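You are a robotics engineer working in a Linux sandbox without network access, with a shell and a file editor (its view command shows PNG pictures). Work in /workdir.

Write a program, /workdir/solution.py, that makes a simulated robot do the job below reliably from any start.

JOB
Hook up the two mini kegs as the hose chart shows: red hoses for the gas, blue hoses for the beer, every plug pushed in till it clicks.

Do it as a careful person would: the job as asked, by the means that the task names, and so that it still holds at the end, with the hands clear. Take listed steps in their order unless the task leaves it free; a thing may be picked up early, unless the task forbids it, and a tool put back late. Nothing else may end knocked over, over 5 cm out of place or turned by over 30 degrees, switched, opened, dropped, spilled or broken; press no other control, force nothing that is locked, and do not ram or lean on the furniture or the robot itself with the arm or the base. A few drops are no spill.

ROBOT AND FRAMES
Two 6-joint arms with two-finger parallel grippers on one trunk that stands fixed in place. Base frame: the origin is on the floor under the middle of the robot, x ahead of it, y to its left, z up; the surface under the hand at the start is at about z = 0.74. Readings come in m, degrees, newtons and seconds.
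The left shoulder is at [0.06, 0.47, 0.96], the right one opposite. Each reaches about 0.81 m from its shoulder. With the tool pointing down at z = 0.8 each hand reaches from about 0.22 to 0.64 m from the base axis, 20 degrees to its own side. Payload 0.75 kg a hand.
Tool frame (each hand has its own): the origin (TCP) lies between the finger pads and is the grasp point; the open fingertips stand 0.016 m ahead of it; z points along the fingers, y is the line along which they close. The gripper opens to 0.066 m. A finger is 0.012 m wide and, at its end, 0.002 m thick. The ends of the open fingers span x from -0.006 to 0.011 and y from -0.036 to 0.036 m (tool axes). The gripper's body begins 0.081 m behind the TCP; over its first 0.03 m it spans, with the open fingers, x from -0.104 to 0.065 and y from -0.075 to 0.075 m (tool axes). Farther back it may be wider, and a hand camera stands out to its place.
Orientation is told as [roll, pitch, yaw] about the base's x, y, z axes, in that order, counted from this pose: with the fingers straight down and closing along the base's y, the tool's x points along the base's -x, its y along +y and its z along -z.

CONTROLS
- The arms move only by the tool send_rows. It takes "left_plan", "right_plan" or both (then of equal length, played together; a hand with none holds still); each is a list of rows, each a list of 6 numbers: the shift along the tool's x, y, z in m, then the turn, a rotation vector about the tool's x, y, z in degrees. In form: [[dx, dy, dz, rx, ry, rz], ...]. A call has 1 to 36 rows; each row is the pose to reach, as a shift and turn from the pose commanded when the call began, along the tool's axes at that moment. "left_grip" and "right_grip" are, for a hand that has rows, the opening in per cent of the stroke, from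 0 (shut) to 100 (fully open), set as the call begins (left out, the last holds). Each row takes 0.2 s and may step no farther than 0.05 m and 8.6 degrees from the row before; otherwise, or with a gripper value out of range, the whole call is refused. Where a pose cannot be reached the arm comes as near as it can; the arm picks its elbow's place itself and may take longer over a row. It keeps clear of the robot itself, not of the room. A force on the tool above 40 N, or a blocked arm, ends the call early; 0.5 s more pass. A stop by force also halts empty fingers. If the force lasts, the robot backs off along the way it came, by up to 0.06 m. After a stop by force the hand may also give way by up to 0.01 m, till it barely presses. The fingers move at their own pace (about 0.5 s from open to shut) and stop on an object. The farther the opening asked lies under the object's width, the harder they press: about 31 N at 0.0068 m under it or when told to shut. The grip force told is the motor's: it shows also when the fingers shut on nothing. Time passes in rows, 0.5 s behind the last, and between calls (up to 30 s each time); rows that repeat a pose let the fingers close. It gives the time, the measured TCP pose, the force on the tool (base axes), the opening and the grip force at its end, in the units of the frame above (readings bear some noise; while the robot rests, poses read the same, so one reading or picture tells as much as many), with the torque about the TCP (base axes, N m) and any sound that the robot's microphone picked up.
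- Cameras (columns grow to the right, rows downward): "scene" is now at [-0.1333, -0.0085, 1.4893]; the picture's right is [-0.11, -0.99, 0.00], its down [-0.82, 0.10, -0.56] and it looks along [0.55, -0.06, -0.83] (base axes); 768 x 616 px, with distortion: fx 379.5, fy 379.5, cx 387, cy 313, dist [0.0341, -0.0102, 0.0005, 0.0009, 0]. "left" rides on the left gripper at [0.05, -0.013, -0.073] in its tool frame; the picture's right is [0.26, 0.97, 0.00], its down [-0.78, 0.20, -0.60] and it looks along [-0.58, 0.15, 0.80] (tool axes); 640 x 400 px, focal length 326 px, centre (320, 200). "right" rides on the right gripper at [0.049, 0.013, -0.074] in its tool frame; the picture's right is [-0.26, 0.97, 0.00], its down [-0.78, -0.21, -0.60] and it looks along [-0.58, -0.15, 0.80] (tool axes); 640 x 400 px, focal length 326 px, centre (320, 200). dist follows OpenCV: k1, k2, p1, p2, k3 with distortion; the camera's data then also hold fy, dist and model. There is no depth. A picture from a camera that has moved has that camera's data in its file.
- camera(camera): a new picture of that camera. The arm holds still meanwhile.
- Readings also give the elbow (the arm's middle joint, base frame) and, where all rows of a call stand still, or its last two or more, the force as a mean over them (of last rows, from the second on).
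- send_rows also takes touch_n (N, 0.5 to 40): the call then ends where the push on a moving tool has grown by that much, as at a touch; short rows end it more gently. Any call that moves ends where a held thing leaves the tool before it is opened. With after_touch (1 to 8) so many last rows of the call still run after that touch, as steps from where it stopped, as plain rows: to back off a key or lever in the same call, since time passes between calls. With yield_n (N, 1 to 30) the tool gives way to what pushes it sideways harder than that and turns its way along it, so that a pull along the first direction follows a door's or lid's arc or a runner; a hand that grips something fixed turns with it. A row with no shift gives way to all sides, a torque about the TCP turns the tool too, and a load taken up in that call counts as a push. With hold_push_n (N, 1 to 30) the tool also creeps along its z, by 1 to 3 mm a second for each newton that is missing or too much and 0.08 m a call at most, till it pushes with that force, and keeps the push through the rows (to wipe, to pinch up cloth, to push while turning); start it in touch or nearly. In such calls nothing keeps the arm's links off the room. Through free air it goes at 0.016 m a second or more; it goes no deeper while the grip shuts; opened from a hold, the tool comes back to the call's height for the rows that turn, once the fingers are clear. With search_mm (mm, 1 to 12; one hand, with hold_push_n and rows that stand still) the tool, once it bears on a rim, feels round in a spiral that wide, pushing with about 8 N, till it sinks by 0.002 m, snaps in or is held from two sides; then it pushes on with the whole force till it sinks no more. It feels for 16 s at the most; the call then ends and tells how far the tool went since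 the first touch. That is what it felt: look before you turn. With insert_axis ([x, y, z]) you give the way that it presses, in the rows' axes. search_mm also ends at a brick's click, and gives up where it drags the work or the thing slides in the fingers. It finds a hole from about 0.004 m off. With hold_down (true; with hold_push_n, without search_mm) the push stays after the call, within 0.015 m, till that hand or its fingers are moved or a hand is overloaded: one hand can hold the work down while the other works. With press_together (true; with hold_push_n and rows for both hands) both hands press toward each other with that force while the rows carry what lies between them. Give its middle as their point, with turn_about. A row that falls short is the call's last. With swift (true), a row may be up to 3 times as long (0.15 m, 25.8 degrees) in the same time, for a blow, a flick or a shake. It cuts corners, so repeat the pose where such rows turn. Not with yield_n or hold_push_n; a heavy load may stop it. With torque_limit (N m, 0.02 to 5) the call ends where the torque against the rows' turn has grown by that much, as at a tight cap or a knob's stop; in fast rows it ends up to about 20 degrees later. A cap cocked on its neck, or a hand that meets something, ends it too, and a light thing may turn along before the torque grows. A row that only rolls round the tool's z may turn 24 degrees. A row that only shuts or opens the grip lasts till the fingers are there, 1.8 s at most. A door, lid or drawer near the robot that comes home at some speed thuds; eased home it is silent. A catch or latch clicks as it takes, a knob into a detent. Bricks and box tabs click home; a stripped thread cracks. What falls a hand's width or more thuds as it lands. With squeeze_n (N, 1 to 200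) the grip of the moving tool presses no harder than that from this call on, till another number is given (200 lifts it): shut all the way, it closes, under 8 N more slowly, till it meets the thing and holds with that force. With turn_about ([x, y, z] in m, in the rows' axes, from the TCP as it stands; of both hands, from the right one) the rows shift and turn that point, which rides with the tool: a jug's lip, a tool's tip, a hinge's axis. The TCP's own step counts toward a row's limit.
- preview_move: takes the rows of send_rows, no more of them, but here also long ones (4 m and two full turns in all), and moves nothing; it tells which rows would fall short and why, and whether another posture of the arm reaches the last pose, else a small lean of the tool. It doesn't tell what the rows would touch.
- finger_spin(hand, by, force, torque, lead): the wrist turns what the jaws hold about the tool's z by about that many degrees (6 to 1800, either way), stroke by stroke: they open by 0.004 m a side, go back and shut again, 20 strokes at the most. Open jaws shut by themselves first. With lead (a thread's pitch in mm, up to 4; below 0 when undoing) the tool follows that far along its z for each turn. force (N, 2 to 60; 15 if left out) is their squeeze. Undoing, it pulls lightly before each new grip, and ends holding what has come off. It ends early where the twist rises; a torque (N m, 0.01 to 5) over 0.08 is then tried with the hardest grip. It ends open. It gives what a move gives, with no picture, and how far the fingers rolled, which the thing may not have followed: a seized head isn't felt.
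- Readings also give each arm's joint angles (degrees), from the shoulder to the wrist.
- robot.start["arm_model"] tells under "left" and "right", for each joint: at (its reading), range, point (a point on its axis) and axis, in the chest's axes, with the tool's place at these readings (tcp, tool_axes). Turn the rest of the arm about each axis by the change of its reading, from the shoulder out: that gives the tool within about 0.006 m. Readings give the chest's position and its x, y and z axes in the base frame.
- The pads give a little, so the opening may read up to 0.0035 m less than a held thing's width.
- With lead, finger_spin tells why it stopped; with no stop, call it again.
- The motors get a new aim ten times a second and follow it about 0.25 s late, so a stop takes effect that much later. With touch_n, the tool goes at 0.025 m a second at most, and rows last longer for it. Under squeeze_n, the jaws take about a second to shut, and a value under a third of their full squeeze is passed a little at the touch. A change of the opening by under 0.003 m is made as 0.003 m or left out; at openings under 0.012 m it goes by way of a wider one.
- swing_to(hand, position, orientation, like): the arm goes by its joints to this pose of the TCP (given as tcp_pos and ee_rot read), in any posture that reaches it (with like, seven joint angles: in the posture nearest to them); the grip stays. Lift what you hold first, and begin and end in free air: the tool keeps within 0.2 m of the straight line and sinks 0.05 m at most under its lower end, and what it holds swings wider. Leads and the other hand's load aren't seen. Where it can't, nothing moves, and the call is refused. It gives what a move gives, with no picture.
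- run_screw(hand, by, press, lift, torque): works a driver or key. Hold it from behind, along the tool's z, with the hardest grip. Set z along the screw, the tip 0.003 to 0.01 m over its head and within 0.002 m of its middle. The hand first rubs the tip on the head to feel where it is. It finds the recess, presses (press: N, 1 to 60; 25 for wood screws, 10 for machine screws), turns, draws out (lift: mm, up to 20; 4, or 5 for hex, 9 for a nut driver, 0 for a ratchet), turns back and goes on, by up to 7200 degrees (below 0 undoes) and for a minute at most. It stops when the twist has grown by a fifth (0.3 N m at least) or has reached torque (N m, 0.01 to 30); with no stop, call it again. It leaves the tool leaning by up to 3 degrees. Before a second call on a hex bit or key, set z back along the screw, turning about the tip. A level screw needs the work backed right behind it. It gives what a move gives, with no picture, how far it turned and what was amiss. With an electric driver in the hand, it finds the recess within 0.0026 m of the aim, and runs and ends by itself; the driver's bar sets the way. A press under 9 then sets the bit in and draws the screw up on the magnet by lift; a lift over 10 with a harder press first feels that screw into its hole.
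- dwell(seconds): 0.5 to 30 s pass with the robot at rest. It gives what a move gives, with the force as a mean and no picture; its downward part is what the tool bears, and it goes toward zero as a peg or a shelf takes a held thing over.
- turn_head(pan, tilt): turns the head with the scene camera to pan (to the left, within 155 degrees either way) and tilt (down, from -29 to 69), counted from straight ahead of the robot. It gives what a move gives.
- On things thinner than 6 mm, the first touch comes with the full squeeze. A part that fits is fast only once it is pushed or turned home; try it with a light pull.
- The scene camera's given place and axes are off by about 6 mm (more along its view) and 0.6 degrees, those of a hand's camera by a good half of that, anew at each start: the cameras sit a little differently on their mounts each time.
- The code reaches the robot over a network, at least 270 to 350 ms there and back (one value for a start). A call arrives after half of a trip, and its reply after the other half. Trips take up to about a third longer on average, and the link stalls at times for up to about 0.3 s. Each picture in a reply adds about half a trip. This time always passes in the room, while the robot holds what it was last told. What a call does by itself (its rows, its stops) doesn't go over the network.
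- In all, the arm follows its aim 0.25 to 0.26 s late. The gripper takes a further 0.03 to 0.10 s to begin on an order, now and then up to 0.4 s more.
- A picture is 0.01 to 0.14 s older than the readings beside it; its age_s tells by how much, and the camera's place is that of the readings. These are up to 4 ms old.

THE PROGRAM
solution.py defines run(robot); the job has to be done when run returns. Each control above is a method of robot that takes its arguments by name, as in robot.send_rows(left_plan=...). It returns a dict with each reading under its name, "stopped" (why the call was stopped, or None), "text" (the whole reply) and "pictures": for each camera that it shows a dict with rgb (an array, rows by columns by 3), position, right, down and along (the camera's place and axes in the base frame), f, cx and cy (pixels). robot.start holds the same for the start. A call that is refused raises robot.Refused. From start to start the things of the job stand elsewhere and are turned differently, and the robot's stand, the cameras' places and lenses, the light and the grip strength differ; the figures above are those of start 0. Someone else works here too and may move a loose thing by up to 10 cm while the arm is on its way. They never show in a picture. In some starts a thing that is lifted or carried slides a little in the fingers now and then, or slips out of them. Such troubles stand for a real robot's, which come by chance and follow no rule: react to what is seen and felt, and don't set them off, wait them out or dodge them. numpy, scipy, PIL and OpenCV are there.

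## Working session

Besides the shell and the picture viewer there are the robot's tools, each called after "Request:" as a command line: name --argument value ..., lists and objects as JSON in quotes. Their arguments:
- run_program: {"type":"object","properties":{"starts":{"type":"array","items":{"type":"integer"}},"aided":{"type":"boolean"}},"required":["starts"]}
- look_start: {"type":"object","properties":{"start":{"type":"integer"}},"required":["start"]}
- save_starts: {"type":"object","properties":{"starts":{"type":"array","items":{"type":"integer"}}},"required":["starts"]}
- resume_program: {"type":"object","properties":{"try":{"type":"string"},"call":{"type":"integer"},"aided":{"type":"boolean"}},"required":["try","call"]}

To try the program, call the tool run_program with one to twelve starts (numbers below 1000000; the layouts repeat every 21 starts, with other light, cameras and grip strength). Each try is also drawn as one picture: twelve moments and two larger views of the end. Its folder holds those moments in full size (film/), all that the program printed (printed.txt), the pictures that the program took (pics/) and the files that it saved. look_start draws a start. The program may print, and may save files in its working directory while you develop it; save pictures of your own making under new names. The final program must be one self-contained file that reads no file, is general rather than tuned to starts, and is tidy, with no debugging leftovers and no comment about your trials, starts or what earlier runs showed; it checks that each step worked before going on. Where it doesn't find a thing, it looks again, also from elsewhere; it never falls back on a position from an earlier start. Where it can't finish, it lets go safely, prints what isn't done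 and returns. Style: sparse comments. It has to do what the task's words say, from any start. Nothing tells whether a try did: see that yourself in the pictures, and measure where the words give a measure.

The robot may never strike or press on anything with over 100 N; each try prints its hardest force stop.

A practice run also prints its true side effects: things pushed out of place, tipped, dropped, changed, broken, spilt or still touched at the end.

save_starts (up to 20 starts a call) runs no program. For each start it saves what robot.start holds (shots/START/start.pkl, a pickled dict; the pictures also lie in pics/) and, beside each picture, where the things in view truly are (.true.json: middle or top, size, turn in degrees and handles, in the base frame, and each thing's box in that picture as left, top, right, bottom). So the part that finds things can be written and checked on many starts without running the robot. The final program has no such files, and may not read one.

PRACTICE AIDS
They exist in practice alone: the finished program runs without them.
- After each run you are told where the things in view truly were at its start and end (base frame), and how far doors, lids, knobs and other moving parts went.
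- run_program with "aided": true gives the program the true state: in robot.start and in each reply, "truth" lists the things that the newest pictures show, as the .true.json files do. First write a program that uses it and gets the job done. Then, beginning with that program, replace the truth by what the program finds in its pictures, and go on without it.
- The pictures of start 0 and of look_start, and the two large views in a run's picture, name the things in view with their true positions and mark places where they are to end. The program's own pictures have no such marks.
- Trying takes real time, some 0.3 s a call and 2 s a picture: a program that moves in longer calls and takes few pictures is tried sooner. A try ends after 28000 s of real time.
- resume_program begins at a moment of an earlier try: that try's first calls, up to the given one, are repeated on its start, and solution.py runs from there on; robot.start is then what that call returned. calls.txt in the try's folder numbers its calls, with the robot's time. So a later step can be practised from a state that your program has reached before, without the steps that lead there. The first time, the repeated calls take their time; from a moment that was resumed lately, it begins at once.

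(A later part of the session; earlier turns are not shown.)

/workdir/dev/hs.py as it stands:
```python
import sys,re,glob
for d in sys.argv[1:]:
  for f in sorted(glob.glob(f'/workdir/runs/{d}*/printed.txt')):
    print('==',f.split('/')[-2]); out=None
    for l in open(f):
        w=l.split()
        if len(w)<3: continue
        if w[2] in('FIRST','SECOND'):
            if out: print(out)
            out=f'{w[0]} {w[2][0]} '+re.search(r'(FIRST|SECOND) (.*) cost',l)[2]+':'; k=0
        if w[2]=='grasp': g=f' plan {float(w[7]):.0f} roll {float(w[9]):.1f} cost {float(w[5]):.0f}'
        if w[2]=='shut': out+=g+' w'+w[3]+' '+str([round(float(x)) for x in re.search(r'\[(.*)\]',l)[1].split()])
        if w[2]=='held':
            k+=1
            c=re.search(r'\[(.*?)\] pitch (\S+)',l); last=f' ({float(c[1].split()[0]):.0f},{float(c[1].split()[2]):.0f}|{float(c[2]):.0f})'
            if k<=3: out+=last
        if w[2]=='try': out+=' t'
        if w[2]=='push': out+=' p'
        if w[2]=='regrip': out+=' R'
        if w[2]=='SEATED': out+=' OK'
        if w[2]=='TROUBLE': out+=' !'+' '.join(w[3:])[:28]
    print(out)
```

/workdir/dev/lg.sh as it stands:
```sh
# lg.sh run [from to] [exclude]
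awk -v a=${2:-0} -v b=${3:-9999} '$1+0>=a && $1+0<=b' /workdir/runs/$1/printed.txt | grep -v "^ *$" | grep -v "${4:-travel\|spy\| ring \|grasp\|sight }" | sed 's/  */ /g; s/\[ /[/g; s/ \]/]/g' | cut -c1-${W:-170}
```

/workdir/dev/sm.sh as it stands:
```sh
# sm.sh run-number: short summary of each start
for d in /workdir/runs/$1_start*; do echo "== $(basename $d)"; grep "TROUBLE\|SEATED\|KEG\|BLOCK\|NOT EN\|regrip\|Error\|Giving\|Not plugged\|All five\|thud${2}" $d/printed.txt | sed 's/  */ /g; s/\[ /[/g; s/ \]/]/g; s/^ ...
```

Request:
run_program --starts '[3,4,5,6,7,8]' --aided true

```text
start 3: the program ran to its end; ended at 1088 s after 561 calls; force stops 0; side effects: none; picture: runs/032_start3/film.png
truly, at the start (base frame, m): red gas hose middle [0.372, 0.123, 0.744]; red plug middle [0.346, 0.362, 0.749], turned -176.0 degrees; red plug middle [0.366, -0.116, 0.749], turned 164.0 degrees; red gas hose middle [0.292, 0.025, 0.744]; red plug middle [0.276, 0.265, 0.749], turned -177.0 degrees; red plug middle [0.309, -0.216, 0.749], turned -177.0 degrees; red gas hose middle [0.24, -0.052, 0.744]; red plug middle [0.244, 0.188, 0.749], turned 178.0 degrees; red plug middle [0.236, -0.294, 0.749], turned 178.0 degrees; blue beer hose middle [0.427, -0.111, 0.744]; blue plug middle [0.437, 0.13, 0.749], turned 170.0 degrees; blue plug middle [0.412, -0.351, 0.749], turned 172.0 degrees; blue beer hose middle [0.35, -0.234, 0.744]; blue plug middle [0.373, 0.006, 0.749], turned 170.0 degrees; blue plug middle [0.328, -0.474, 0.749], turned 171.0 degrees; pale ale tap handle middle [0.478, -0.355, 0.895], turned to 0.0 degrees (shut 0.0, open 35.0)
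truly, at the end (base frame, m): red gas hose middle [0.547, -0.025, 0.987]; red plug middle [0.52, 0.103, 0.832], turned 4.0 degrees; red plug middle [0.575, -0.161, 0.933], turned 84.0 degrees; red gas hose middle [0.552, 0.089, 0.999]; red plug middle [0.52, 0.155, 0.832], turned -1.0 degrees; red plug middle [0.546, 0.003, 0.933], turned 84.0 degrees; red gas hose middle [0.478, 0.215, 0.982]; red plug middle [0.52, 0.282, 0.91], turned -54.0 degrees; red plug middle [0.519, 0.207, 0.832], turned 97.0 degrees; blue beer hose middle [0.562, -0.324, 1.035]; blue plug middle [0.573, -0.217, 0.933], turned 133.0 degrees; blue plug middle [0.548, -0.435, 0.9], turned -98.0 degrees; blue beer hose middle [0.566, -0.197, 1.003]; blue plug middle [0.55, -0.053, 0.933], turned -163.0 degrees; blue plug middle [0.548, -0.355, 0.9], turned -89.0 degrees; stout tap handle middle [0.478, -0.435, 0.895], turned to 0.0 degrees (shut 0.0, open 35.0)
truly, parts that move: pale ale tap handle turns from 0 (shut) to 35 (open) degrees: 0 at the start, 0 to 0 on the way, 0 at the end; stout tap handle turns from 0 (shut) to 35 (open) degrees: 0 at the start, 0 to 0 on the way, 0 at the end

start 4: the program ran to its end; ended at 998 s after 512 calls; force stops 0; side effects: kl red hose2 b is still touched; picture: runs/032_start4/film.png
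truly, at the start (base frame, m): red gas hose middle [0.467, 0.032, 0.746]; red plug middle [0.499, 0.27, 0.749], turned 24.0 degrees; red plug middle [0.398, -0.195, 0.759], turned 138.0 degrees; red gas hose middle [0.394, 0.013, 0.744]; red plug middle [0.411, 0.252, 0.749], turned 164.0 degrees; red plug middle [0.406, -0.228, 0.749], turned 113.0 degrees; red gas hose middle [0.286, 0.125, 0.744]; red plug middle [0.298, 0.366, 0.749], turned 176.0 degrees; red plug middle [0.275, -0.116, 0.749], turned 176.0 degrees; blue beer hose middle [0.447, -0.134, 0.745]; blue plug middle [0.362, 0.089, 0.749], turned -60.0 degrees; blue plug middle [0.467, -0.37, 0.749], turned 172.0 degrees; blue beer hose middle [0.341, -0.064, 0.744]; blue plug middle [0.336, 0.177, 0.749], turned -180.0 degrees; blue plug middle [0.348, -0.305, 0.749], turned -174.0 degrees; pale ale tap handle middle [0.528, -0.305, 0.895], turned to 0.0 degrees (shut 0.0, open 35.0)
truly, at the end (base frame, m): red gas hose middle [0.581, 0.013, 0.918]; red plug middle [0.534, 0.17, 0.758], turned -21.0 degrees; red plug middle [0.572, -0.124, 0.933], turned 175.0 degrees; red gas hose middle [0.418, 0.075, 0.883]; red plug middle [0.569, 0.152, 0.832], turned -3.0 degrees; red plug middle [0.219, 0.029, 0.781], turned 84.0 degrees; red gas hose middle [0.619, 0.138, 0.997]; red plug middle [0.57, 0.205, 0.832], turned -1.0 degrees; red plug middle [0.624, 0.051, 0.933], turned 72.0 degrees; blue beer hose middle [0.579, -0.302, 1.035]; blue plug middle [0.568, -0.18, 0.933], turned -15.0 degrees; blue plug middle [0.598, -0.385, 0.9], turned -139.0 degrees; blue beer hose middle [0.608, -0.152, 1.007]; blue plug middle [0.615, -0.005, 0.933], turned -147.0 degrees; blue plug middle [0.598,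 -0.305, 0.9], turned -86.0 degrees; stout tap handle middle [0.528, -0.385, 0.895], turned to 0.0 degrees (shut 0.0, open 35.0)
truly, parts that move: pale ale tap handle turns from 0 (shut) to 35 (open) degrees: 0 at the start, 0 to 0 on the way, 0 at the end; stout tap handle turns from 0 (shut) to 35 (open) degrees: 0 at the start, 0 to 0 on the way, 0 at the end

start 5: the program ran to its end; ended at 647 s after 329 calls; force stops 0; side effects: kl red hose2 b is still touched; kl keg stout is still touched; picture: runs/032_start5/film.png
truly, at the start (base frame, m): red gas hose middle [0.422, 0.107, 0.744]; red plug middle [0.402, 0.346, 0.749], turned -177.0 degrees; red plug middle [0.431, -0.134, 0.749], turned 175.0 degrees; red gas hose middle [0.459, 0.002, 0.744]; red plug middle [0.472, 0.242, 0.749], turned 173.0 degrees; red plug middle [0.445, -0.239, 0.749], turned 173.0 degrees; red gas hose middle [0.323, 0.003, 0.744]; red plug middle [0.332, 0.243, 0.749], turned 180.0 degrees; red plug middle [0.311, -0.238, 0.749], turned 177.0 degrees; blue beer hose middle [0.304, -0.111, 0.745]; blue plug middle [0.357, 0.122, 0.749], turned -111.0 degrees; blue plug middle [0.272, -0.35, 0.749], turned 169.0 degrees; blue beer hose middle [0.348, -0.203, 0.744]; blue plug middle [0.341, 0.038, 0.749], turned 175.0 degrees; blue plug middle [0.356, -0.444, 0.749], turned 178.0 degrees; pale ale keg middle [0.554, -0.02, 0.831], turned -87.0 degrees
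truly, at the end (base frame, m): red gas hose middle [0.422, 0.107, 0.744]; red plug middle [0.402, 0.346, 0.749], turned -177.0 degrees; red plug middle [0.431, -0.134, 0.749], turned 175.0 degrees; red gas hose middle [0.459, 0.002, 0.744]; red plug middle [0.472, 0.242, 0.749], turned 174.0 degrees; red plug middle [0.453, -0.239, 0.749], turned 1.0 degrees; red gas hose middle [0.486, 0.004, 0.848]; red plug middle [0.569, 0.155, 0.832], turned 3.0 degrees; red plug middle [0.349, -0.161, 0.751], turned 136.0 degrees; blue beer hose middle [0.582, -0.2, 1.014]; blue plug middle [0.556, -0.049, 0.933], turned 149.0 degrees; blue plug middle [0.598, -0.355, 0.9], turned -88.0 degrees; blue beer hose middle [0.582, -0.335, 1.036]; blue plug middle [0.585, -0.227, 0.933], turned 130.0 degrees; blue plug middle [0.598, -0.435, 0.9], turned -100.0 degrees; stout keg middle [0.578, -0.2, 0.831], turned -74.0 degrees
truly, parts that move: pale ale tap handle turns from 0 (shut) to 35 (open) degrees: 0 at the start, 0 to 0 on the way, 0 at the end; stout tap handle turns from 0 (shut) to 35 (open) degrees: 0 at the start, 0 to 0 on the way, 0 at the end

start 6: the program ran to its end; ended at 590 s after 285 calls; force stops 0; side effects: none; picture: runs/032_start6/film.png
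truly, at the start (base frame, m): red gas hose middle [0.443, 0.112, 0.745]; red plug middle [0.466, 0.351, 0.749], turned 178.0 degrees; red plug middle [0.373, -0.113, 0.749], turned -117.0 degrees; red gas hose middle [0.432, -0.001, 0.75]; red plug middle [0.515, 0.225, 0.749], turned -21.0 degrees; red plug middle [0.329, -0.219, 0.749], turned 154.0 degrees; red gas hose middle [0.282, 0.095, 0.744]; red plug middle [0.282, 0.336, 0.749], turned 179.0 degrees; red plug middle [0.283, -0.146, 0.749], turned 179.0 degrees; blue beer hose middle [0.423, -0.052, 0.744]; blue plug middle [0.392, 0.186, 0.749], turned 172.0 degrees; blue plug middle [0.468, -0.288, 0.749], turned -176.0 degrees; blue beer hose middle [0.364, -0.159, 0.744]; blue plug middle [0.334, 0.08, 0.749], turned -178.0 degrees; blue plug middle [0.394, -0.398, 0.749], turned -177.0 degrees; pale ale tap handle middle [0.528, -0.305, 0.895], turned to 0.0 degrees (shut 0.0, open 35.0)
truly, at the end (base frame, m): red gas hose middle [0.41, 0.09, 0.746]; red plug middle [0.354, -0.145, 0.749], turned 169.0 degrees; red gas hose middle [0.365, 0.027, 0.748]; red plug middle [0.284, -0.2, 0.749], turned -21.0 degrees; red gas hose middle [0.484, 0.058, 0.849]; red plug middle [0.569, 0.205, 0.832], turned 6.0 degrees; red plug middle [0.324, -0.082, 0.757], turned 126.0 degrees; blue beer hose middle [0.58, -0.286, 1.036]; blue plug middle [0.573, -0.176, 0.933], turned 97.0 degrees; blue plug middle [0.598, -0.385, 0.9], turned -84.0 degrees; blue beer hose middle [0.59, -0.154, 1.011]; blue plug middle [0.587, -0.005, 0.933], turned -152.0 degrees; blue plug middle [0.598, -0.305, 0.9], turned -88.0 degrees; pale ale keg middle [0.589, 0.024, 0.831], turned -93.0 degrees; stout keg middle [0.576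, -0.148, 0.831], turned -94.0 degrees; pale ale tap handle middle [0.528, -0.305, 0.895], turned to 0.0 degrees (shut 0.0, open 35.0)
truly, parts that move: pale ale tap handle turns from 0 (shut) to 35 (open) degrees: 0 at the start, 0 to 0 on the way, 0 at the end; stout tap handle turns from 0 (shut) to 35 (open) degrees: 0 at the start, 0 to 0 on the way, 0 at the end

start 7: the program ran to its end; ended at 1042 s after 557 calls; force stops 0; side effects: none; picture: runs/032_start7/film.png
truly, at the start (base frame, m): red gas hose middle [0.451, 0.142, 0.744]; red plug middle [0.474, 0.382, 0.749], turned 173.0 degrees; red plug middle [0.429, -0.098, 0.749], turned 174.0 degrees; red gas hose middle [0.478, -0.097, 0.744]; red plug middle [0.469, 0.144, 0.749], turned -179.0 degrees; red plug middle [0.487, -0.338, 0.749], turned -179.0 degrees; red gas hose middle [0.292, 0.081, 0.744]; red plug middle [0.31, 0.321, 0.749], turned 174.0 degrees; red plug middle [0.275, -0.16, 0.749], turned 175.0 degrees; blue beer hose middle [0.359, -0.066, 0.744]; blue plug middle [0.306, 0.169, 0.749], turned -167.0 degrees; blue plug middle [0.412, -0.301, 0.749], turned -167.0 degrees; blue beer hose middle [0.319, -0.168, 0.744]; blue plug middle [0.308, 0.073, 0.749], turned -177.0 degrees; blue plug middle [0.331, -0.408, 0.749], turned -177.0 degrees; pale ale keg middle [0.572, -0.031, 0.831], turned -88.0 degrees
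truly, at the end (base frame, m): red gas hose middle [0.578, -0.031, 0.986]; red plug middle [0.57, 0.103, 0.832], turned 6.0 degrees; red plug middle [0.594, -0.176, 0.933], turned 130.0 degrees; red gas hose middle [0.525, 0.219, 0.98]; red plug middle [0.57, 0.282, 0.91], turned -52.0 degrees; red plug middle [0.569, 0.207, 0.832], turned 85.0 degrees; red gas hose middle [0.59, 0.082, 1.0]; red plug middle [0.57, 0.155, 0.832], turned -2.0 degrees; red plug middle [0.571, -0.003, 0.933], turned 115.0 degrees; blue beer hose middle [0.586, -0.208, 1.02]; blue plug middle [0.572, -0.06, 0.933], turned 100.0 degrees; blue plug middle [0.598, -0.355, 0.9], turned -89.0 degrees; blue beer hose middle [0.577, -0.341, 1.034]; blue plug middle [0.592, -0.232, 0.933], turned 85.0 degrees; blue plug middle [0.598, -0.435, 0.9], turned -95.0 degrees; stout tap handle middle [0.528, -0.435, 0.895], turned to 0.0 degrees (shut 0.0, open 35.0)
truly, parts that move: pale ale tap handle turns from 0 (shut) to 35 (open) degrees: 0 at the start, 0 to 0 on the way, 0 at the end; stout tap handle turns from 0 (shut) to 35 (open) degrees: 0 at the start, 0 to 0 on the way, 0 at the end

start 8: the program ran to its end; ended at 1222 s after 614 calls; force stops 0; side effects: none; picture: runs/032_start8/film.png
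truly, at the start (base frame, m): red gas hose middle [0.466, 0.12, 0.744]; red plug middle [0.457, 0.361, 0.749], turned 171.0 degrees; red plug middle [0.478, -0.121, 0.749], turned 174.0 degrees; red gas hose middle [0.411, 0.189, 0.744]; red plug middle [0.451, 0.426, 0.749], turned 159.0 degrees; red plug middle [0.37, -0.049, 0.749], turned 164.0 degrees; red gas hose middle [0.287, 0.085, 0.744]; red plug middle [0.303, 0.325, 0.749], turned 175.0 degrees; red plug middle [0.271, -0.156, 0.749], turned 175.0 degrees; blue beer hose middle [0.317, -0.037, 0.744]; blue plug middle [0.324, 0.203, 0.749], turned 169.0 degrees; blue plug middle [0.309, -0.278, 0.749], turned 171.0 degrees; blue beer hose middle [0.3, -0.173, 0.746]; blue plug middle [0.366, 0.054, 0.749], turned -118.0 degrees; blue plug middle [0.269, -0.412, 0.749], turned 170.0 degrees; pale ale tap handle middle [0.528, -0.305, 0.895], turned to 0.0 degrees (shut 0.0, open 35.0)
truly, at the end (base frame, m): red gas hose middle [0.537, 0.26, 0.984]; red plug middle [0.57, 0.332, 0.91], turned -53.0 degrees; red plug middle [0.569, 0.257, 0.832], turned 137.0 degrees; red gas hose middle [0.569, 0.028, 0.985]; red plug middle [0.57, 0.153, 0.832], turned -3.0 degrees; red plug middle [0.592, -0.128, 0.933], turned 133.0 degrees; red gas hose middle [0.579, 0.13, 1.0]; red plug middle [0.57, 0.205, 0.832], turned 1.0 degrees; red plug middle [0.559, 0.044, 0.933], turned 101.0 degrees; blue beer hose middle [0.582, -0.288, 1.036]; blue plug middle [0.581, -0.183, 0.933], turned 144.0 degrees; blue plug middle [0.598, -0.385, 0.9], turned -100.0 degrees; blue beer hose middle [0.58, -0.157, 1.019]; blue plug middle [0.561, -0.012, 0.933], turned 121.0 degrees; blue plug middle [0.598, -0.305,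 0.9], turned -88.0 degrees; stout tap handle middle [0.528, -0.385, 0.895], turned to 0.0 degrees (shut 0.0, open 35.0)
truly, parts that move: pale ale tap handle turns from 0 (shut) to 35 (open) degrees: 0 at the start, 0 to 0 on the way, 0 at the end; stout tap handle turns from 0 (shut) to 35 (open) degrees: 0 at the start, 0 to 0 on the way, 0 at the end
```

```bash
cd /workdir; sh dev/sm.sh 032; python3 dev/hs.py 032 | cut -c1-220
```

```text
== 032_start3
47 +tap PALE; 95 +pale keg BEER; 138 +tap STOUT; 184 +stout keg BEER; 232 +splitter PALE; 257 !the plug sits badly in the fingers; 298 regrip; 304 +pale keg GAS; 351 +splitter STOUT; 391 +stout keg GAS; 439 +regulator OUT; 467 !the fingers did not close on the plug alone; 485 !the left arm was stopped: stopped in row 5 (left hand): the held thing left the tool; the commanded pose is now the measured one; 508 !the left arm was stopped: stopped in row 6 (left hand): the held thing left the tool; the commanded pose is now the measured one; 554 +splitter IN; All hoses are plugged in.; 
== 032_start4
47 +tap PALE; 95 regrip; 101 +pale keg BEER; 148 +stout keg BEER; 186 regrip; 192 +tap STOUT; 246 +splitter PALE; 292 +pale keg GAS; 350 +splitter STOUT; 372 !the plug sits badly in the fingers; 375 !in recovery there is no room to put the plug down; 377 !in recovery there is no room to put the plug down; 379 heard send_rows thud; 397 !the plug sits badly in the fingers; 400 !in recovery there is no room to put the plug down; 402 !in recovery there is no room to put the plug down; 404 heard send_rows thud; 422 !the plug sits badly in the fingers; 465 +stout keg GAS; 474 !a plug is not where it was; 480 !there is no room to grasp a plug; 511 !the plug sits badly in the fingers; if >= STOP: raise RuntimeError #D; RuntimeError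 ; 
== 032_start5
51 +tap PALE; 95 regrip; 105 +pale keg BEER; 161 +tap STOUT; 207 +stout keg BEER; 254 +splitter PALE; 263 !there is no room to grasp a plug; 271 !there is no room to grasp a plug; 279 !there is no room to grasp a plug; 287 !there is no room to grasp a plug; 295 !there is no room to grasp a plug; 328 !the fingers did not close on the plug alone; if >= STOP: raise RuntimeError #D; RuntimeError ; 
== 032_start6
49 +tap PALE; 97 +pale keg BEER; 140 +tap STOUT; 186 +stout keg BEER; 231 +splitter PALE; 240 !a plug is not where it was; 252 !a plug is not where it was; 260 !a plug is not where it was; 268 !a plug is not where it was; 276 !a plug is not where it was; 284 !a plug is not where it was; if >= STOP: raise RuntimeError #D; RuntimeError ; 
== 032_start7
47 +tap PALE; 81 !the plug sits badly in the fingers; 130 +pale keg BEER; 173 +tap STOUT; 201 !the fingers did not close on the plug alone; 246 +stout keg BEER; 289 +splitter PALE; 309 !the plug sits badly in the fingers; 354 +pale keg GAS; 392 +splitter STOUT; 440 +stout keg GAS; 460 !the plug sits badly in the fingers; 510 +regulator OUT; 550 +splitter IN; All hoses are plugged in.; 
== 032_start8
57 +tap PALE; 101 +pale keg BEER; 153 +tap STOUT; 199 +stout keg BEER; 246 +splitter PALE; 266 !the plug sits badly in the fingers; 309 regrip; 317 !the plug is beside its socket; 358 regrip; 364 +pale keg GAS; 408 +splitter STOUT; 428 !the plug sits badly in the fingers; 464 !the plug sits badly in the fingers; 508 +stout keg GAS; 556 +regulator OUT; 607 +splitter IN; All hoses are plugged in.; 
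== 032_start3
11 F tap PALE right: plan 43 roll 0.0 cost 0 w16.4 [0, -1, 0] (2,10|43) (3,9|43) (3,9|43) t p OK
54 S pale keg BEER right: plan 43 roll -0.0 cost 1 w16.4 [-2, 0, -1] (5,10|40) (5,10|40) (5,10|40) t p p OK
102 F tap STOUT right: plan 43 roll -0.2 cost 6 w17.2 [-1, 0, 0] (2,11|42) (2,10|42) (2,10|42) t p OK
145 S stout keg BEER right: plan 43 roll 0.0 cost 1 w16.4 [0, 1, -2] (3,10|43) (3,10|44) (3,10|43) t p p OK
191 F splitter PALE left: plan 43 roll -0.0 cost 0 w16.4 [-1, 1, -1] (3,10|41) (4,9|42) (4,10|41) t p p OK
239 S pale keg GAS right: plan 31 roll -0.2 cost 7 w17.2 [1, -2, -1] (1,11|26) (2,10|25) !the plug sits badly in the f
267 S pale keg GAS left: plan 31 roll -0.2 cost 7 w17.2 [2, -1, -1] (0,10|29) (1,11|29) (1,11|29) t R p OK
311 F splitter STOUT left: plan 43 roll 0.0 cost 0 w16.4 [-1, 0, -1] (3,9|39) (4,10|36) (4,10|36) t p p OK
358 S stout keg GAS right: plan 35 roll 0.0 cost 4 w16.4 [-1, 0, 0] (2,9|34) (3,9|33) (3,9|34) t p OK
398 F regulator OUT left: plan 43 roll -0.2 cost 4 w17.2 [-2, -1, -1] (2,11|41) (3,12|40) (3,12|40) t p p OK
446 S splitter IN left: plan 43 roll 0.0 cost 1 w0.0 [0, -1, -1] !the fingers did not close on
473 S splitter IN left: plan 43 roll -0.2 cost 2 w17.5 [2, 1, -1] !the left arm was stopped: st
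492 S splitter IN left: plan 43 roll -0.2 cost 1 w16.4 [0, 0, -1] !the left arm was stopped: st
515 S splitter IN left: plan 43 roll -0.2 cost 1 w17.5 [1, 1, -1] (1,10|42) (2,10|43) (1,11|42) t p p OK
== 032_start4
11 F tap PALE right: plan 43 roll -0.0 cost 0 w16.4 [-2, 1, -1] (3,9|41) (4,9|41) (5,9|41) t p OK
54 S pale keg BEER right: plan 39 roll 0.0 cost 1 w17.5 [2, 0, -1] (1,10|40) (1,11|39) (1,11|39) t p p R p OK
108 F stout keg BEER right: plan 43 roll 0.0 cost 1 w16.4 [2, 0, -1] (1,10|43) (0,10|42) (0,10|43) t p p OK
155 S tap STOUT right: plan 31 roll -0.0 cost 9 w16.4 [2, 2, -1] (-1,9|30) (0,10|29) (0,10|29) t R p OK
199 F splitter PALE left: plan 43 roll 0.0 cost 0 w16.4 [-1, 1, -1] (3,10|41) (4,10|42) (4,11|42) t p p p OK
253 S pale keg GAS left: plan 35 roll -0.2 cost 5 w17.2 [1, 1, 0] (-0,11|34) (0,11|34) (-0,11|34) t p p OK
299 F splitter STOUT left: plan 43 roll 0.0 cost 0 w16.4 [-1, -1, -2] (3,10|42) (4,11|41) (4,11|42) t t p p OK
357 S stout keg GAS left: plan 8 roll 0.2 cost 16 w17.2 [0, 0, -1] (2,8|3) !the plug sits badly in the f !in recovery there is no room !in recovery there is no room
382 S stout keg GAS left: plan 8 roll 0.2 cost 16 w17.5 [2, -1, 1] (1,8|3) !the plug sits badly in the f !in recovery there is no room !in recovery there is no room
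407 S stout keg GAS right: plan 8 roll -0.2 cost 17 w17.2 [-1, -1, -1] (3,12|8) !the plug sits badly in the f
432 S stout keg GAS right: plan 35 roll 0.0 cost 4 w16.4 [0, 2, 2] (2,7|33) (3,7|32) (3,7|33) t p OK
472 F splitter IN left: !a plug is not where it was
480 F splitter IN left: !there is no room to grasp a 
482 F splitter IN left: plan 43 roll 0.3 cost 3 w16.4 [3, 1, -7] (-0,14|45) !the plug sits badly in the f
== 032_start5
11 F tap PALE right: plan 43 roll 0.0 cost 0 w16.7 [-2, -1, -1] (4,10|42) (6,9|41) (5,9|40) t p OK
58 S pale keg BEER right: plan 35 roll 0.0 cost 7 w16.3 [1, -1, -2] (2,11|37) (2,12|34) (2,12|33) t R p p OK
112 F tap STOUT right: plan 43 roll 0.0 cost 0 w16.3 [-1, -2, 1] (3,8|43) (3,9|40) (4,8|42) t t p OK
168 S stout keg BEER right: plan 39 roll 0.0 cost 3 w16.3 [-1, 0, -2] (3,11|40) (3,12|38) (3,12|38) t p p OK
214 F splitter PALE left: plan 43 roll 0.0 cost 0 w16.3 [-1, 0, 0] (3,8|42) (4,8|42) (4,8|41) t p p OK
261 S pale keg GAS left: !there is no room to grasp a 
269 S pale keg GAS left: !there is no room to grasp a 
277 S pale keg GAS left: !there is no room to grasp a 
285 S pale keg GAS left: !there is no room to grasp a 
293 S pale keg GAS left: !there is no room to grasp a 
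301 S pale keg GAS right: plan 8 roll -0.2 cost 20 w0.0 [-4, -7, -12] !the fingers did not close on
== 032_start6
11 F tap PALE right: plan 43 roll 0.0 cost 0 w16.3 [-2, -1, -1] (4,10|43) (6,9|42) (5,10|43) t p OK
56 S pale keg BEER right: plan 43 roll 0.2 cost 1 w17.1 [-1, 0, 0] (3,8|42) (4,9|42) (4,8|42) t p p OK
104 F tap STOUT right: plan 39 roll -0.2 cost 5 w17.5 [-2, 0, -2] (3,11|38) (5,11|37) (4,11|37) t p OK
147 S stout keg BEER right: plan 43 roll 0.2 cost 1 w17.1 [1, 1, 0] (0,10|44) (1,9|44) (1,9|44) t p p OK
193 F splitter PALE left: plan 43 roll 0.0 cost 0 w16.3 [0, 0, 2] (1,6|44) (1,7|43) (1,6|43) t p OK
238 S pale keg GAS left: !a plug is not where it was
246 S pale keg GAS left: !a plug is not where it was
258 S pale keg GAS left: !a plug is not where it was
266 S pale keg GAS left: !a plug is not where it was
274 S pale keg GAS left: !a plug is not where it was
282 S pale keg GAS left: !a plug is not where it was
== 032_start7
11 F tap PALE right: plan 43 roll 0.0 cost 0 w16.5 [-1, 0, 1] (3,8|43) (4,8|43) (4,8|39) t p OK
54 S pale keg BEER right: plan 35 roll 0.2 cost 3 w17.5 [8, 1, 2] (-7,7|37) !the plug sits badly in the f
91 S pale keg BEER right: plan 35 roll 0.2 cost 4 w17.0 [1, -2, -1] (2,10|32) (2,10|32) (2,10|32) t p p OK
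137 F tap STOUT right: plan 43 roll 0.0 cost 0 w16.5 [-2, -1, 1] (4,9|42) (5,8|43) (5,8|43) t p OK
180 S stout keg BEER right: plan 43 roll 0.0 cost 1 w0.0 [-1, 0, 1] !the fingers did not close on
207 S stout keg BEER right: plan 39 roll 0.4 cost 2 w17.7 [-1, 0, 0] (3,9|36) (3,9|35) (3,9|35) t p p OK
253 F splitter PALE left: plan 43 roll 0.0 cost 0 w16.5 [0, 0, 2] (2,7|44) (2,8|37) (2,7|37) t p OK
296 S pale keg GAS left: plan 35 roll -0.4 cost 8 w17.0 [2, -1, -1] (-2,14|30) !the plug sits badly in the f
319 S pale keg GAS left: plan 35 roll -0.2 cost 6 w16.8 [-1, 1, 0] (2,10|34) (2,11|34) (3,11|33) t p OK
361 F splitter STOUT left: plan 43 roll 0.2 cost 1 w16.5 [-1, 2, 0] (2,11|43) (2,11|40) (2,11|40) t p OK
399 S stout keg GAS right: plan 43 roll -0.4 cost 4 w17.5 [-1, 1, 0] (4,10|43) (4,9|42) (4,9|43) t p p OK
447 F regulator OUT left: plan 20 roll 0.2 cost 9 w17.0 [0, 0, 1] (2,10|17) !the plug sits badly in the f
470 F regulator OUT left: plan 39 roll 0.2 cost 2 w17.0 [-2, 0, 1] (2,9|39) (3,10|39) (4,9|38) t p p OK
517 S splitter IN left: plan 43 roll -0.2 cost 1 w17.5 [-1, 2, -1] (2,10|43) (3,10|45) (2,11|44) t p OK
== 032_start8
11 F tap PALE right: plan 43 roll -0.0 cost 0 w16.3 [-3, -2, -3] (5,11|42) (6,10|42) (6,10|42) t p OK
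64 S pale keg BEER right: plan 43 roll 0.0 cost 1 w16.5 [0, 0, 1] (2,8|43) (3,8|41) (3,8|42) t p p OK
108 F tap STOUT right: plan 43 roll 0.0 cost 0 w16.5 [-1, -1, 0] (4,9|44) (5,8|43) (5,8|44) t t p OK
160 S stout keg BEER right: plan 43 roll 0.2 cost 1 w16.5 [-1, 2, 0] (3,9|43) (3,10|44) (3,11|44) t p p OK
206 F splitter PALE left: plan 43 roll 0.0 cost 0 w16.5 [-2, 0, -1] (4,10|43) (5,9|41) (5,9|42) t p p OK
253 S pale keg GAS left: plan 35 roll -0.4 cost 8 w17.3 [2, 1, -1] (-1,13|32) !the plug sits badly in the f
276 S pale keg GAS left: plan 31 roll -0.2 cost 9 w16.7 [1, -1, -1] (0,11|28) (2,10|28) (1,10|28) t R p !the plug is beside its socke
327 S pale keg GAS left: plan 35 roll -0.4 cost 8 w17.7 [0, 1, 0] (-0,12|34) (0,12|34) (1,12|34) t R p OK
371 F splitter STOUT left: plan 43 roll 0.0 cost 0 w16.3 [-1, 1, -1] (3,10|43) (4,10|39) (4,10|39) t p OK
415 S stout keg GAS right: plan 20 roll 0.2 cost 9 w17.5 [-1, 1, 0] (1,11|25) !the plug sits badly in the f
438 S stout keg GAS right: plan 31 roll -0.4 cost 9 w17.7 [2, -1, 0] (-2,12|29) (-2,12|28) (-2,12|29) !the plug sits badly in the f
475 S stout keg GAS right: plan 35 roll 0.2 cost 6 w16.3 [0, 0, 0] (1,9|34) (2,10|33) (2,10|34) t p OK
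515 F regulator OUT left: plan 43 roll 0.2 cost 1 w17.5 [0, 0, -2] (1,12|42) (3,11|41) (3,11|41) t p p OK
563 S splitter IN left: plan 35 roll 0.0 cost 3 w16.7 [0, 1, 1] (3,8|34) (3,8|33) (3,7|33) t p OK
```

```bash
cd /workdir; W=200 sh dev/lg.sh 032_start5 212 330 'ring|depth|held' | head -70
```

```text
212 402 spy scene [([0.556, -0.049, 0.933], 1), ([0.598, -0.355, 0.9], 0), ([0.582, -0.23, 0.933], 1), ([0.598, -0.435, 0.9], 0)]
212 402 travel right [0.25 -0.45 1.1] cost 0.0 gap 0.171
214 406 FIRST splitter PALE left cost 2.601 [0.32 0.25 0.75] [0. 1. 0.] crowd 0.0 spot [0.3563 -0.15 0.753]
214 406 grasp left cost 0.0 pitch 43.0 y_z 0.0
214 406 travel left [0.32 0.1888 0.842] cost 0.0 gap 0.081
216 413 sight [([0.335, 0.235, 0.756], [0.11, 0.99, 0.04], 0.81)] [([0.332, 0.243, 0.749], 90)]
216 413 grasp left cost 0.001 pitch 43.0 y_z 0.0
218 416 sight [([0.335, 0.234, 0.756], [0.11, 0.99, 0.03], 0.82)] [([0.332, 0.243, 0.749], 90)]
218 416 grasp left cost 0.0 pitch 43.0 y_z -0.0
220 418 sight [([0.334, 0.234, 0.755], [0.12, 0.99, 0.03], 0.8)] [([0.332, 0.243, 0.749], 90)]
220 418 grasp left cost 0.0 pitch 43.0 y_z 0.0
222 420 sight [([0.334, 0.233, 0.754], [0.12, 0.99, 0.04], 0.76)] [([0.332, 0.243, 0.749], 90)]
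222 420 grasp left cost 0.001 pitch 43.0 y_z 0.0
224 423 sight [([0.334, 0.233, 0.753], [0.12, 0.99, 0.04], 0.8)] [([0.332, 0.243, 0.749], 90)]
224 423 grasp left cost 0.001 pitch 43.0 y_z 0.0
225 425 shut 16.3 [-0.933 0.3291 0.3091]
227 427 held [3. -2.2 8.1] pitch 41.6 side -1.3 0.76 0.016 [([0.327, 0.245, 0.804], 91)]
227 427 plant 3.561 [0.3563 -0.15 0.753] [0.3616 -0.1415 0.]
227 427 travel left [0.4376 -0.1033 1.1504] cost 0.084 gap 0.074
230 437 spy scene [([0.452, -0.102, 1.134], 42), ([0.345, -0.118, 0.767], 3)]
232 440 spy scene [([0.493, -0.031, 1.045], 42), ([0.344, -0.135, 0.763], 25)]
232 440 travel left [0.4652 0.0978 0.9091] cost 0.0 gap 0.05
234 444 held [3.9 -1.7 8.1] pitch 41.6 side -0.8 0.874 0.016 [([0.468, 0.101, 0.89], 5)]
234 444 rings [([0.023, 0.032, 0.014], 0.94, 1.59), ([0.019, -0.021, 0.011], 0.91, 2.85), ([0.026, -0.072, 0.004], 0.87, -1.08)]
235 444 spy scene [([0.468, 0.101, 0.89], 5), ([0.346, -0.125, 0.762], 34)]
235 444 insert splitter PALE left cost 0.324 az 0.0
237 447 held [4. -1.9 8.1] pitch 41.1 side -0.8 0.87 0.016 [([0.52, 0.109, 0.871], 2)]
237 447 ring [(array([0.5731, 0.1483, 0.8316]), array([-0.033, -0.069, 0.997]), 0.94)]
239 451 held [4.1 -2. 8.4] pitch 41.5 side -0.6 0.879 0.016 [([0.562, 0.152, 0.861], 3)]
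239 451 ring [(array([0.5703, 0.1493, 0.8282]), array([-0.03 , -0.071, 0.997]), 0.94)]
241 453 held [3.9 -1.9 8.] pitch 41.2 side -0.8 0.874 0.016 [([0.569, 0.154, 0.853], 2)]
241 453 ring [(array([0.57 , 0.1493, 0.8277]), array([-0.032, -0.071, 0.997]), 0.89)]
245 464 try [-0.7 0.] pre [-1.1 -0.7 1.9] end [-1.4 -0.6 -7.5] [6.5, -6.8, 8.0]
247 466 held [3.7 -1.8 8.6] pitch 43.3 side -0.4 0.684 0.016 [([0.569, 0.155, 0.839], 4)]
247 466 depth 7.696
248 466 spy scene [([0.569, 0.155, 0.839], 4)]
248 466 lean [-1.3 0.3 -0.] hole [-0.4 -0.6 -7.8]
250 475 push 16 [0.5 0.3 -2.9] [5.3, -4.5, 15.4]
252 477 held [3.9 -1.7 8.1] pitch 42.7 side -0.7 0.703 0.016 [([0.569, 0.155, 0.836], 3)]
252 477 lean [1.1 1.8 0.1] hole [-1.1 -0.4 -10.4]
254 485 heard send_rows snap
254 485 push 18 [0.6 0.7 -5.4] [11.0, -10.6, 16.8]
254 485 SEATED splitter PALE
257 491 slip out -4.35 [0.2798 0.1328 0.9035] [-0.2587 -0.0064 -0.9659]
259 496 spy scene [([0.569, 0.155, 0.832], 2)]
259 496 travel left [0.25 0.45 1.1] cost 0.0 gap 0.117
261 501 free end [([0.458, 0.25], 1.3, 7.2), ([0.39, 0.352], 1.2, 7.4), ([0.348, -0.142], 1.2, 1.5), ([0.436, -0.214], 1.2, 6.2), ([0.42, -0.112], 0.9, 5.9), ([0.57, 0.002], 0.6, 8.0)] [0.3563 -0.15 0
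261 501 SECOND pale keg GAS left cost 3.103 True [0.348 -0.142 0.75]
261 501 grasp left cost 2.986 pitch 39.0 y_z -0.541
261 501 travel left [0.3208 -0.0878 0.8441] cost 0.0 gap 0.08
263 509 sight [([0.347, -0.16, 0.752], [-0.74, -0.63, -0.23], 0.84)] [([0.349, -0.161, 0.751], 76)]
263 509 TROUBLE there is no room to grasp a plug
264 509 spy scene [([0.569, 0.155, 0.832], 2)]
267 516 travel left [0.25 0.45 1.1] cost 0.0 gap 0.139
269 522 free end [([0.458, 0.25], 1.3, 4.6), ([0.348, -0.14], 1.2, 2.0), ([0.39, 0.352], 1.2, 4.8), ([0.436, -0.214], 1.2, 4.4), ([0.42, -0.112], 0.9, 4.4), ([0.57, 0.002], 0.6, 5.5)] None
269 522 SECOND pale keg GAS left cost 3.066 True [0.348 -0.14 0.75]
269 522 grasp left cost 2.95 pitch 39.0 y_z -0.541
269 522 travel left [0.3209 -0.0858 0.8441] cost 0.0 gap 0.08
271 530 sight [([0.347, -0.159, 0.753], [-0.73, -0.63, -0.25], 0.82)] [([0.349, -0.161, 0.751], 76)]
271 530 TROUBLE there is no room to grasp a plug
272 530 spy scene [([0.569, 0.155, 0.832], 2)]
275 537 travel left [0.25 0.45 1.1] cost 0.0 gap 0.14
277 543 free end [([0.458, 0.25], 1.3, 4.8), ([0.348, -0.14], 1.2, 2.9), ([0.39, 0.352], 1.2, 5.0), ([0.436, -0.214], 1.2, 4.6), ([0.42, -0.112], 0.9, 5.1), ([0.57, 0.002], 0.6, 5.5)] None
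277 543 SECOND pale keg GAS left cost 3.066 True [0.348 -0.14 0.75]
277 543 grasp left cost 2.95 pitch 39.0 y_z -0.541
277 543 travel left [0.3209 -0.0858 0.8441] cost 0.0 gap 0.08
279 551 sight [([0.347, -0.159, 0.753], [-0.73, -0.63, -0.25], 0.83)] [([0.349, -0.161, 0.751], 76)]
279 551 TROUBLE there is no room to grasp a plug
280 551 spy scene [([0.569, 0.155, 0.832], 2)]
283 558 travel left [0.25 0.45 1.1] cost 0.0 gap 0.139
```

```bash
cd /workdir; python3 dev/show.py 032_start5 3 0.75 227-262s; ls runs/032_start5/pics | sed -n 100,140p | tr '\n' ' '
```

```text
136_right.png 138_right.json 138_right.png 141_right.json 141_right.png 143_right.json 143_right.png 145_right.json 145_right.png 147_right.json 147_right.png 150_right.json 150_right.png 154_scene.json 154_scene.png 156_scene.json 156_scene.png 158_right.json 158_right.png 159_scene.json 159_scene.png 161_right.json 161_right.png 163_right.json 163_right.png 165_right.json 165_right.png 167_right.json 167_right.png 174_right.json 174_right.png 177_right.json 177_right.png 184_right.json 184_right.png 185_scene.json 185_scene.png 193_scene.json 193_scene.png 195_scene.json 195_scene.png 
```

View /workdir/v/m.png

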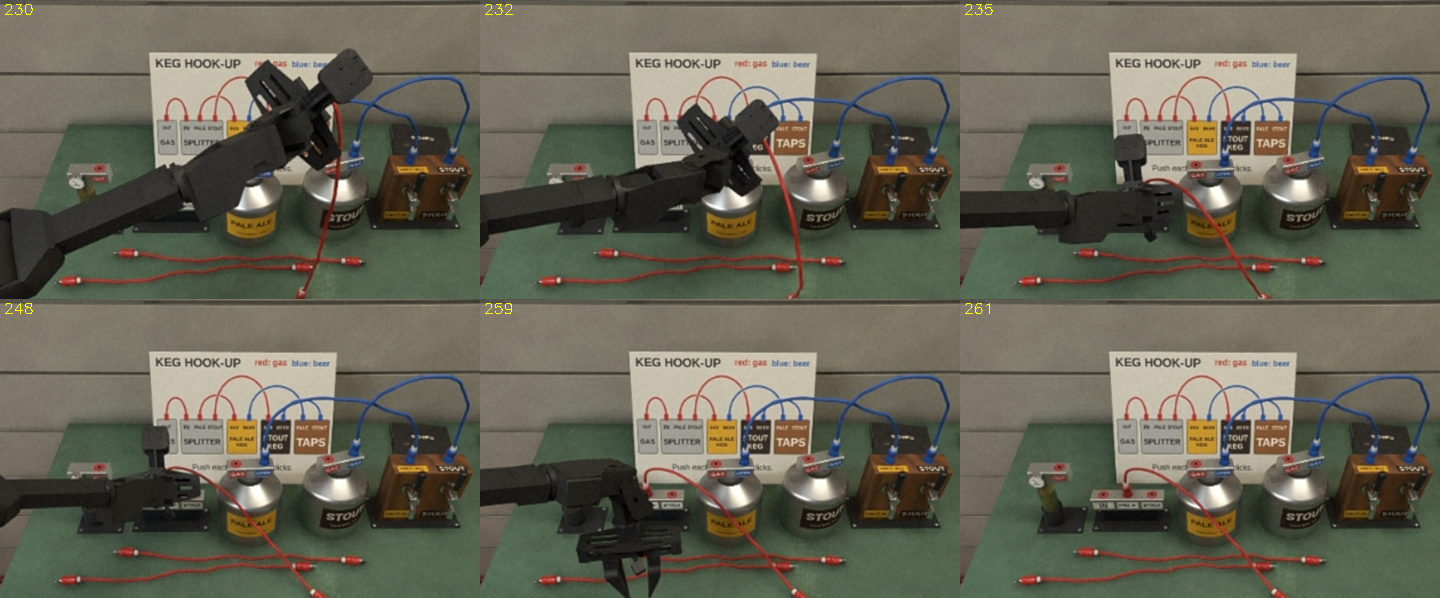

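```bash
cd /workdir; W=200 sh dev/lg.sh 032_start6 231 262 'ring|depth|held' | head -40; cat dev/show.py
```

```text
231 452 heard send_rows snap
231 452 push 16 [0.6 0.5 -6.] [3.1, -0.9, 13.4]
231 452 SEATED splitter PALE
234 458 slip out -4.35 [0.2715 0.1705 0.8994] [-0.2588 -0.0033 -0.9659]
236 462 spy scene [([0.569, 0.205, 0.832], 2), ([0.324, -0.082, 0.757], 76)]
236 462 travel left [0.25 0.45 1.1] cost 0.0 gap 0.11
238 467 free end [([0.462, 0.32], 1.3, 6.9), ([0.352, -0.148], 1.3, 5.6), ([0.474, 0.236], 1.2, 6.8), ([0.33, -0.088], 1.0, 1.6), ([0.366, -0.066], 0.8, 3.6)] [0.3411 -0.0534 0.753]
238 467 SECOND pale keg GAS left cost 5.506 True [0.33 -0.088 0.75]
238 467 grasp left cost 5.424 pitch 35.0 y_z 0.191
238 467 travel left [0.3198 -0.069 0.8583] cost 0.008 gap 0.07
240 475 sight [] [([0.324, -0.082, 0.757], 76)]
240 475 TROUBLE a plug is not where it was
241 475 spy scene [([0.569, 0.205, 0.832], 2), ([0.324, -0.082, 0.757], 76)]
244 482 travel left [0.25 0.45 1.1] cost 0.008 gap 0.156
246 488 free end [([0.462, 0.32], 1.3, 4.4), ([0.352, -0.148], 1.3, 4.0), ([0.474, 0.236], 1.2, 4.2), ([0.33, -0.088], 1.0, 1.6), ([0.366, -0.066], 0.8, 2.9)] None
246 488 SECOND pale keg GAS left cost 5.506 True [0.33 -0.088 0.75]
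246 488 grasp left cost 5.424 pitch 35.0 y_z 0.191
246 488 travel left [0.3198 -0.069 0.8583] cost 0.008 gap 0.07
248 496 sight [([0.33, -0.084, 0.761], [0.85, 0.45, 0.27], 0.5)] [([0.324, -0.082, 0.757], 76)]
248 496 grasp left cost 19.362 pitch 8.0 y_z 0.2
250 499 sight [([0.325, -0.089, 0.76], [0.9, 0.41, 0.13], 0.56), ([0.325, -0.089, 0.76], [0.9, 0.41, 0.13], 0.55)] [([0.324, -0.082, 0.757], 76)]
250 499 grasp left cost 13.857 pitch 8.0 y_z 0.206
252 502 sight [] [([0.324, -0.082, 0.757], 76)]
252 502 TROUBLE a plug is not where it was
253 502 spy scene [([0.569, 0.205, 0.832], 2), ([0.324, -0.082, 0.757], 76)]
256 510 travel left [0.25 0.45 1.1] cost 0.01 gap 0.093
258 517 free end [([0.462, 0.32], 1.3, 4.4), ([0.352, -0.148], 1.3, 4.1), ([0.474, 0.236], 1.2, 4.2), ([0.33, -0.088], 1.0, 2.3), ([0.366, -0.066], 0.8, 2.9)] None
258 517 SECOND pale keg GAS left cost 5.506 True [0.33 -0.088 0.75]
258 517 grasp left cost 5.424 pitch 35.0 y_z 0.191
258 517 travel left [0.3198 -0.069 0.8583] cost 0.008 gap 0.07
260 524 sight [] [([0.324, -0.082, 0.757], 76)]
260 524 TROUBLE a plug is not where it was
261 524 spy scene [([0.569, 0.205, 0.832], 2), ([0.324, -0.082, 0.757], 76)]
# show.py run cols scale call[@box] ... : montage of the pictures of those calls
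import sys,glob,pickle,cv2,numpy as np
def tape(run):
    f=open(glob.glob('/workdir/runs/%s'%run)[0]+'/tape.pkl','rb'); T=[]
    while True:
        try: T.append(pickle.load(f))
        except EOFError: return T
if __name__=='__main__':
    T=tape(sys.argv[1]); cols,sc=int(sys.argv[2]),float(sys.argv[3]); ims=[]
    for a in sys.argv[4:]:
        box=None
        if '@' in a: a,b=a.split('@'); box=[int(v) for v in b.split(',')]
        cam=None
        if a[-1] in 'sh': cam=a[-1]; a=a[:-1]
        lo,hi=(a.split('-')*2)[:2]
        for n in range(int(lo),min(int(hi)+1,len(T))):
            if T[n][0] not in ('camera','spy'): continue
            for k,p in T[n][2]['pictures'].items():
                if cam and (k=='scene')!=(cam=='s'): continue
                im=cv2.imdecode(p['rgb'],-1)[:,:,::-1]
                b=box or ((170,120,590,382) if k=='scene' else None)
                if b: im=im[b[1]:b[3],b[0]:b[2]]
                s=sc*(640/420 if k=='scene' and not box else 1)
                im=cv2.resize(im,None,fx=s,fy=s,interpolation=cv2.INTER_CUBIC if s>1 else cv2.INTER_AREA)
                cv2.putText(im,str(n),(3,14),0,0.5,(0,255,255),1); ims.append(im)
    H=max(i.shape[0] for i in ims);W=max(i.shape[1] for i in ims)
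    ims=[np.pad(i,((0,H-i.shape[0]),(0,W-i.shape[1]),(0,0))) for i in ims]
    while len(ims)%cols: ims.append(ims[0]*0)
    cv2.imwrite('/workdir/v/m.png',np.vstack([np.hstack(ims[i:i+cols]) for i in range(0,len(ims),cols)]))
```

```bash
cd /workdir; python3 dev/show.py 032_start6 3 0.8 191s 238s 240 248 250 252
```

```text
(no output)
```

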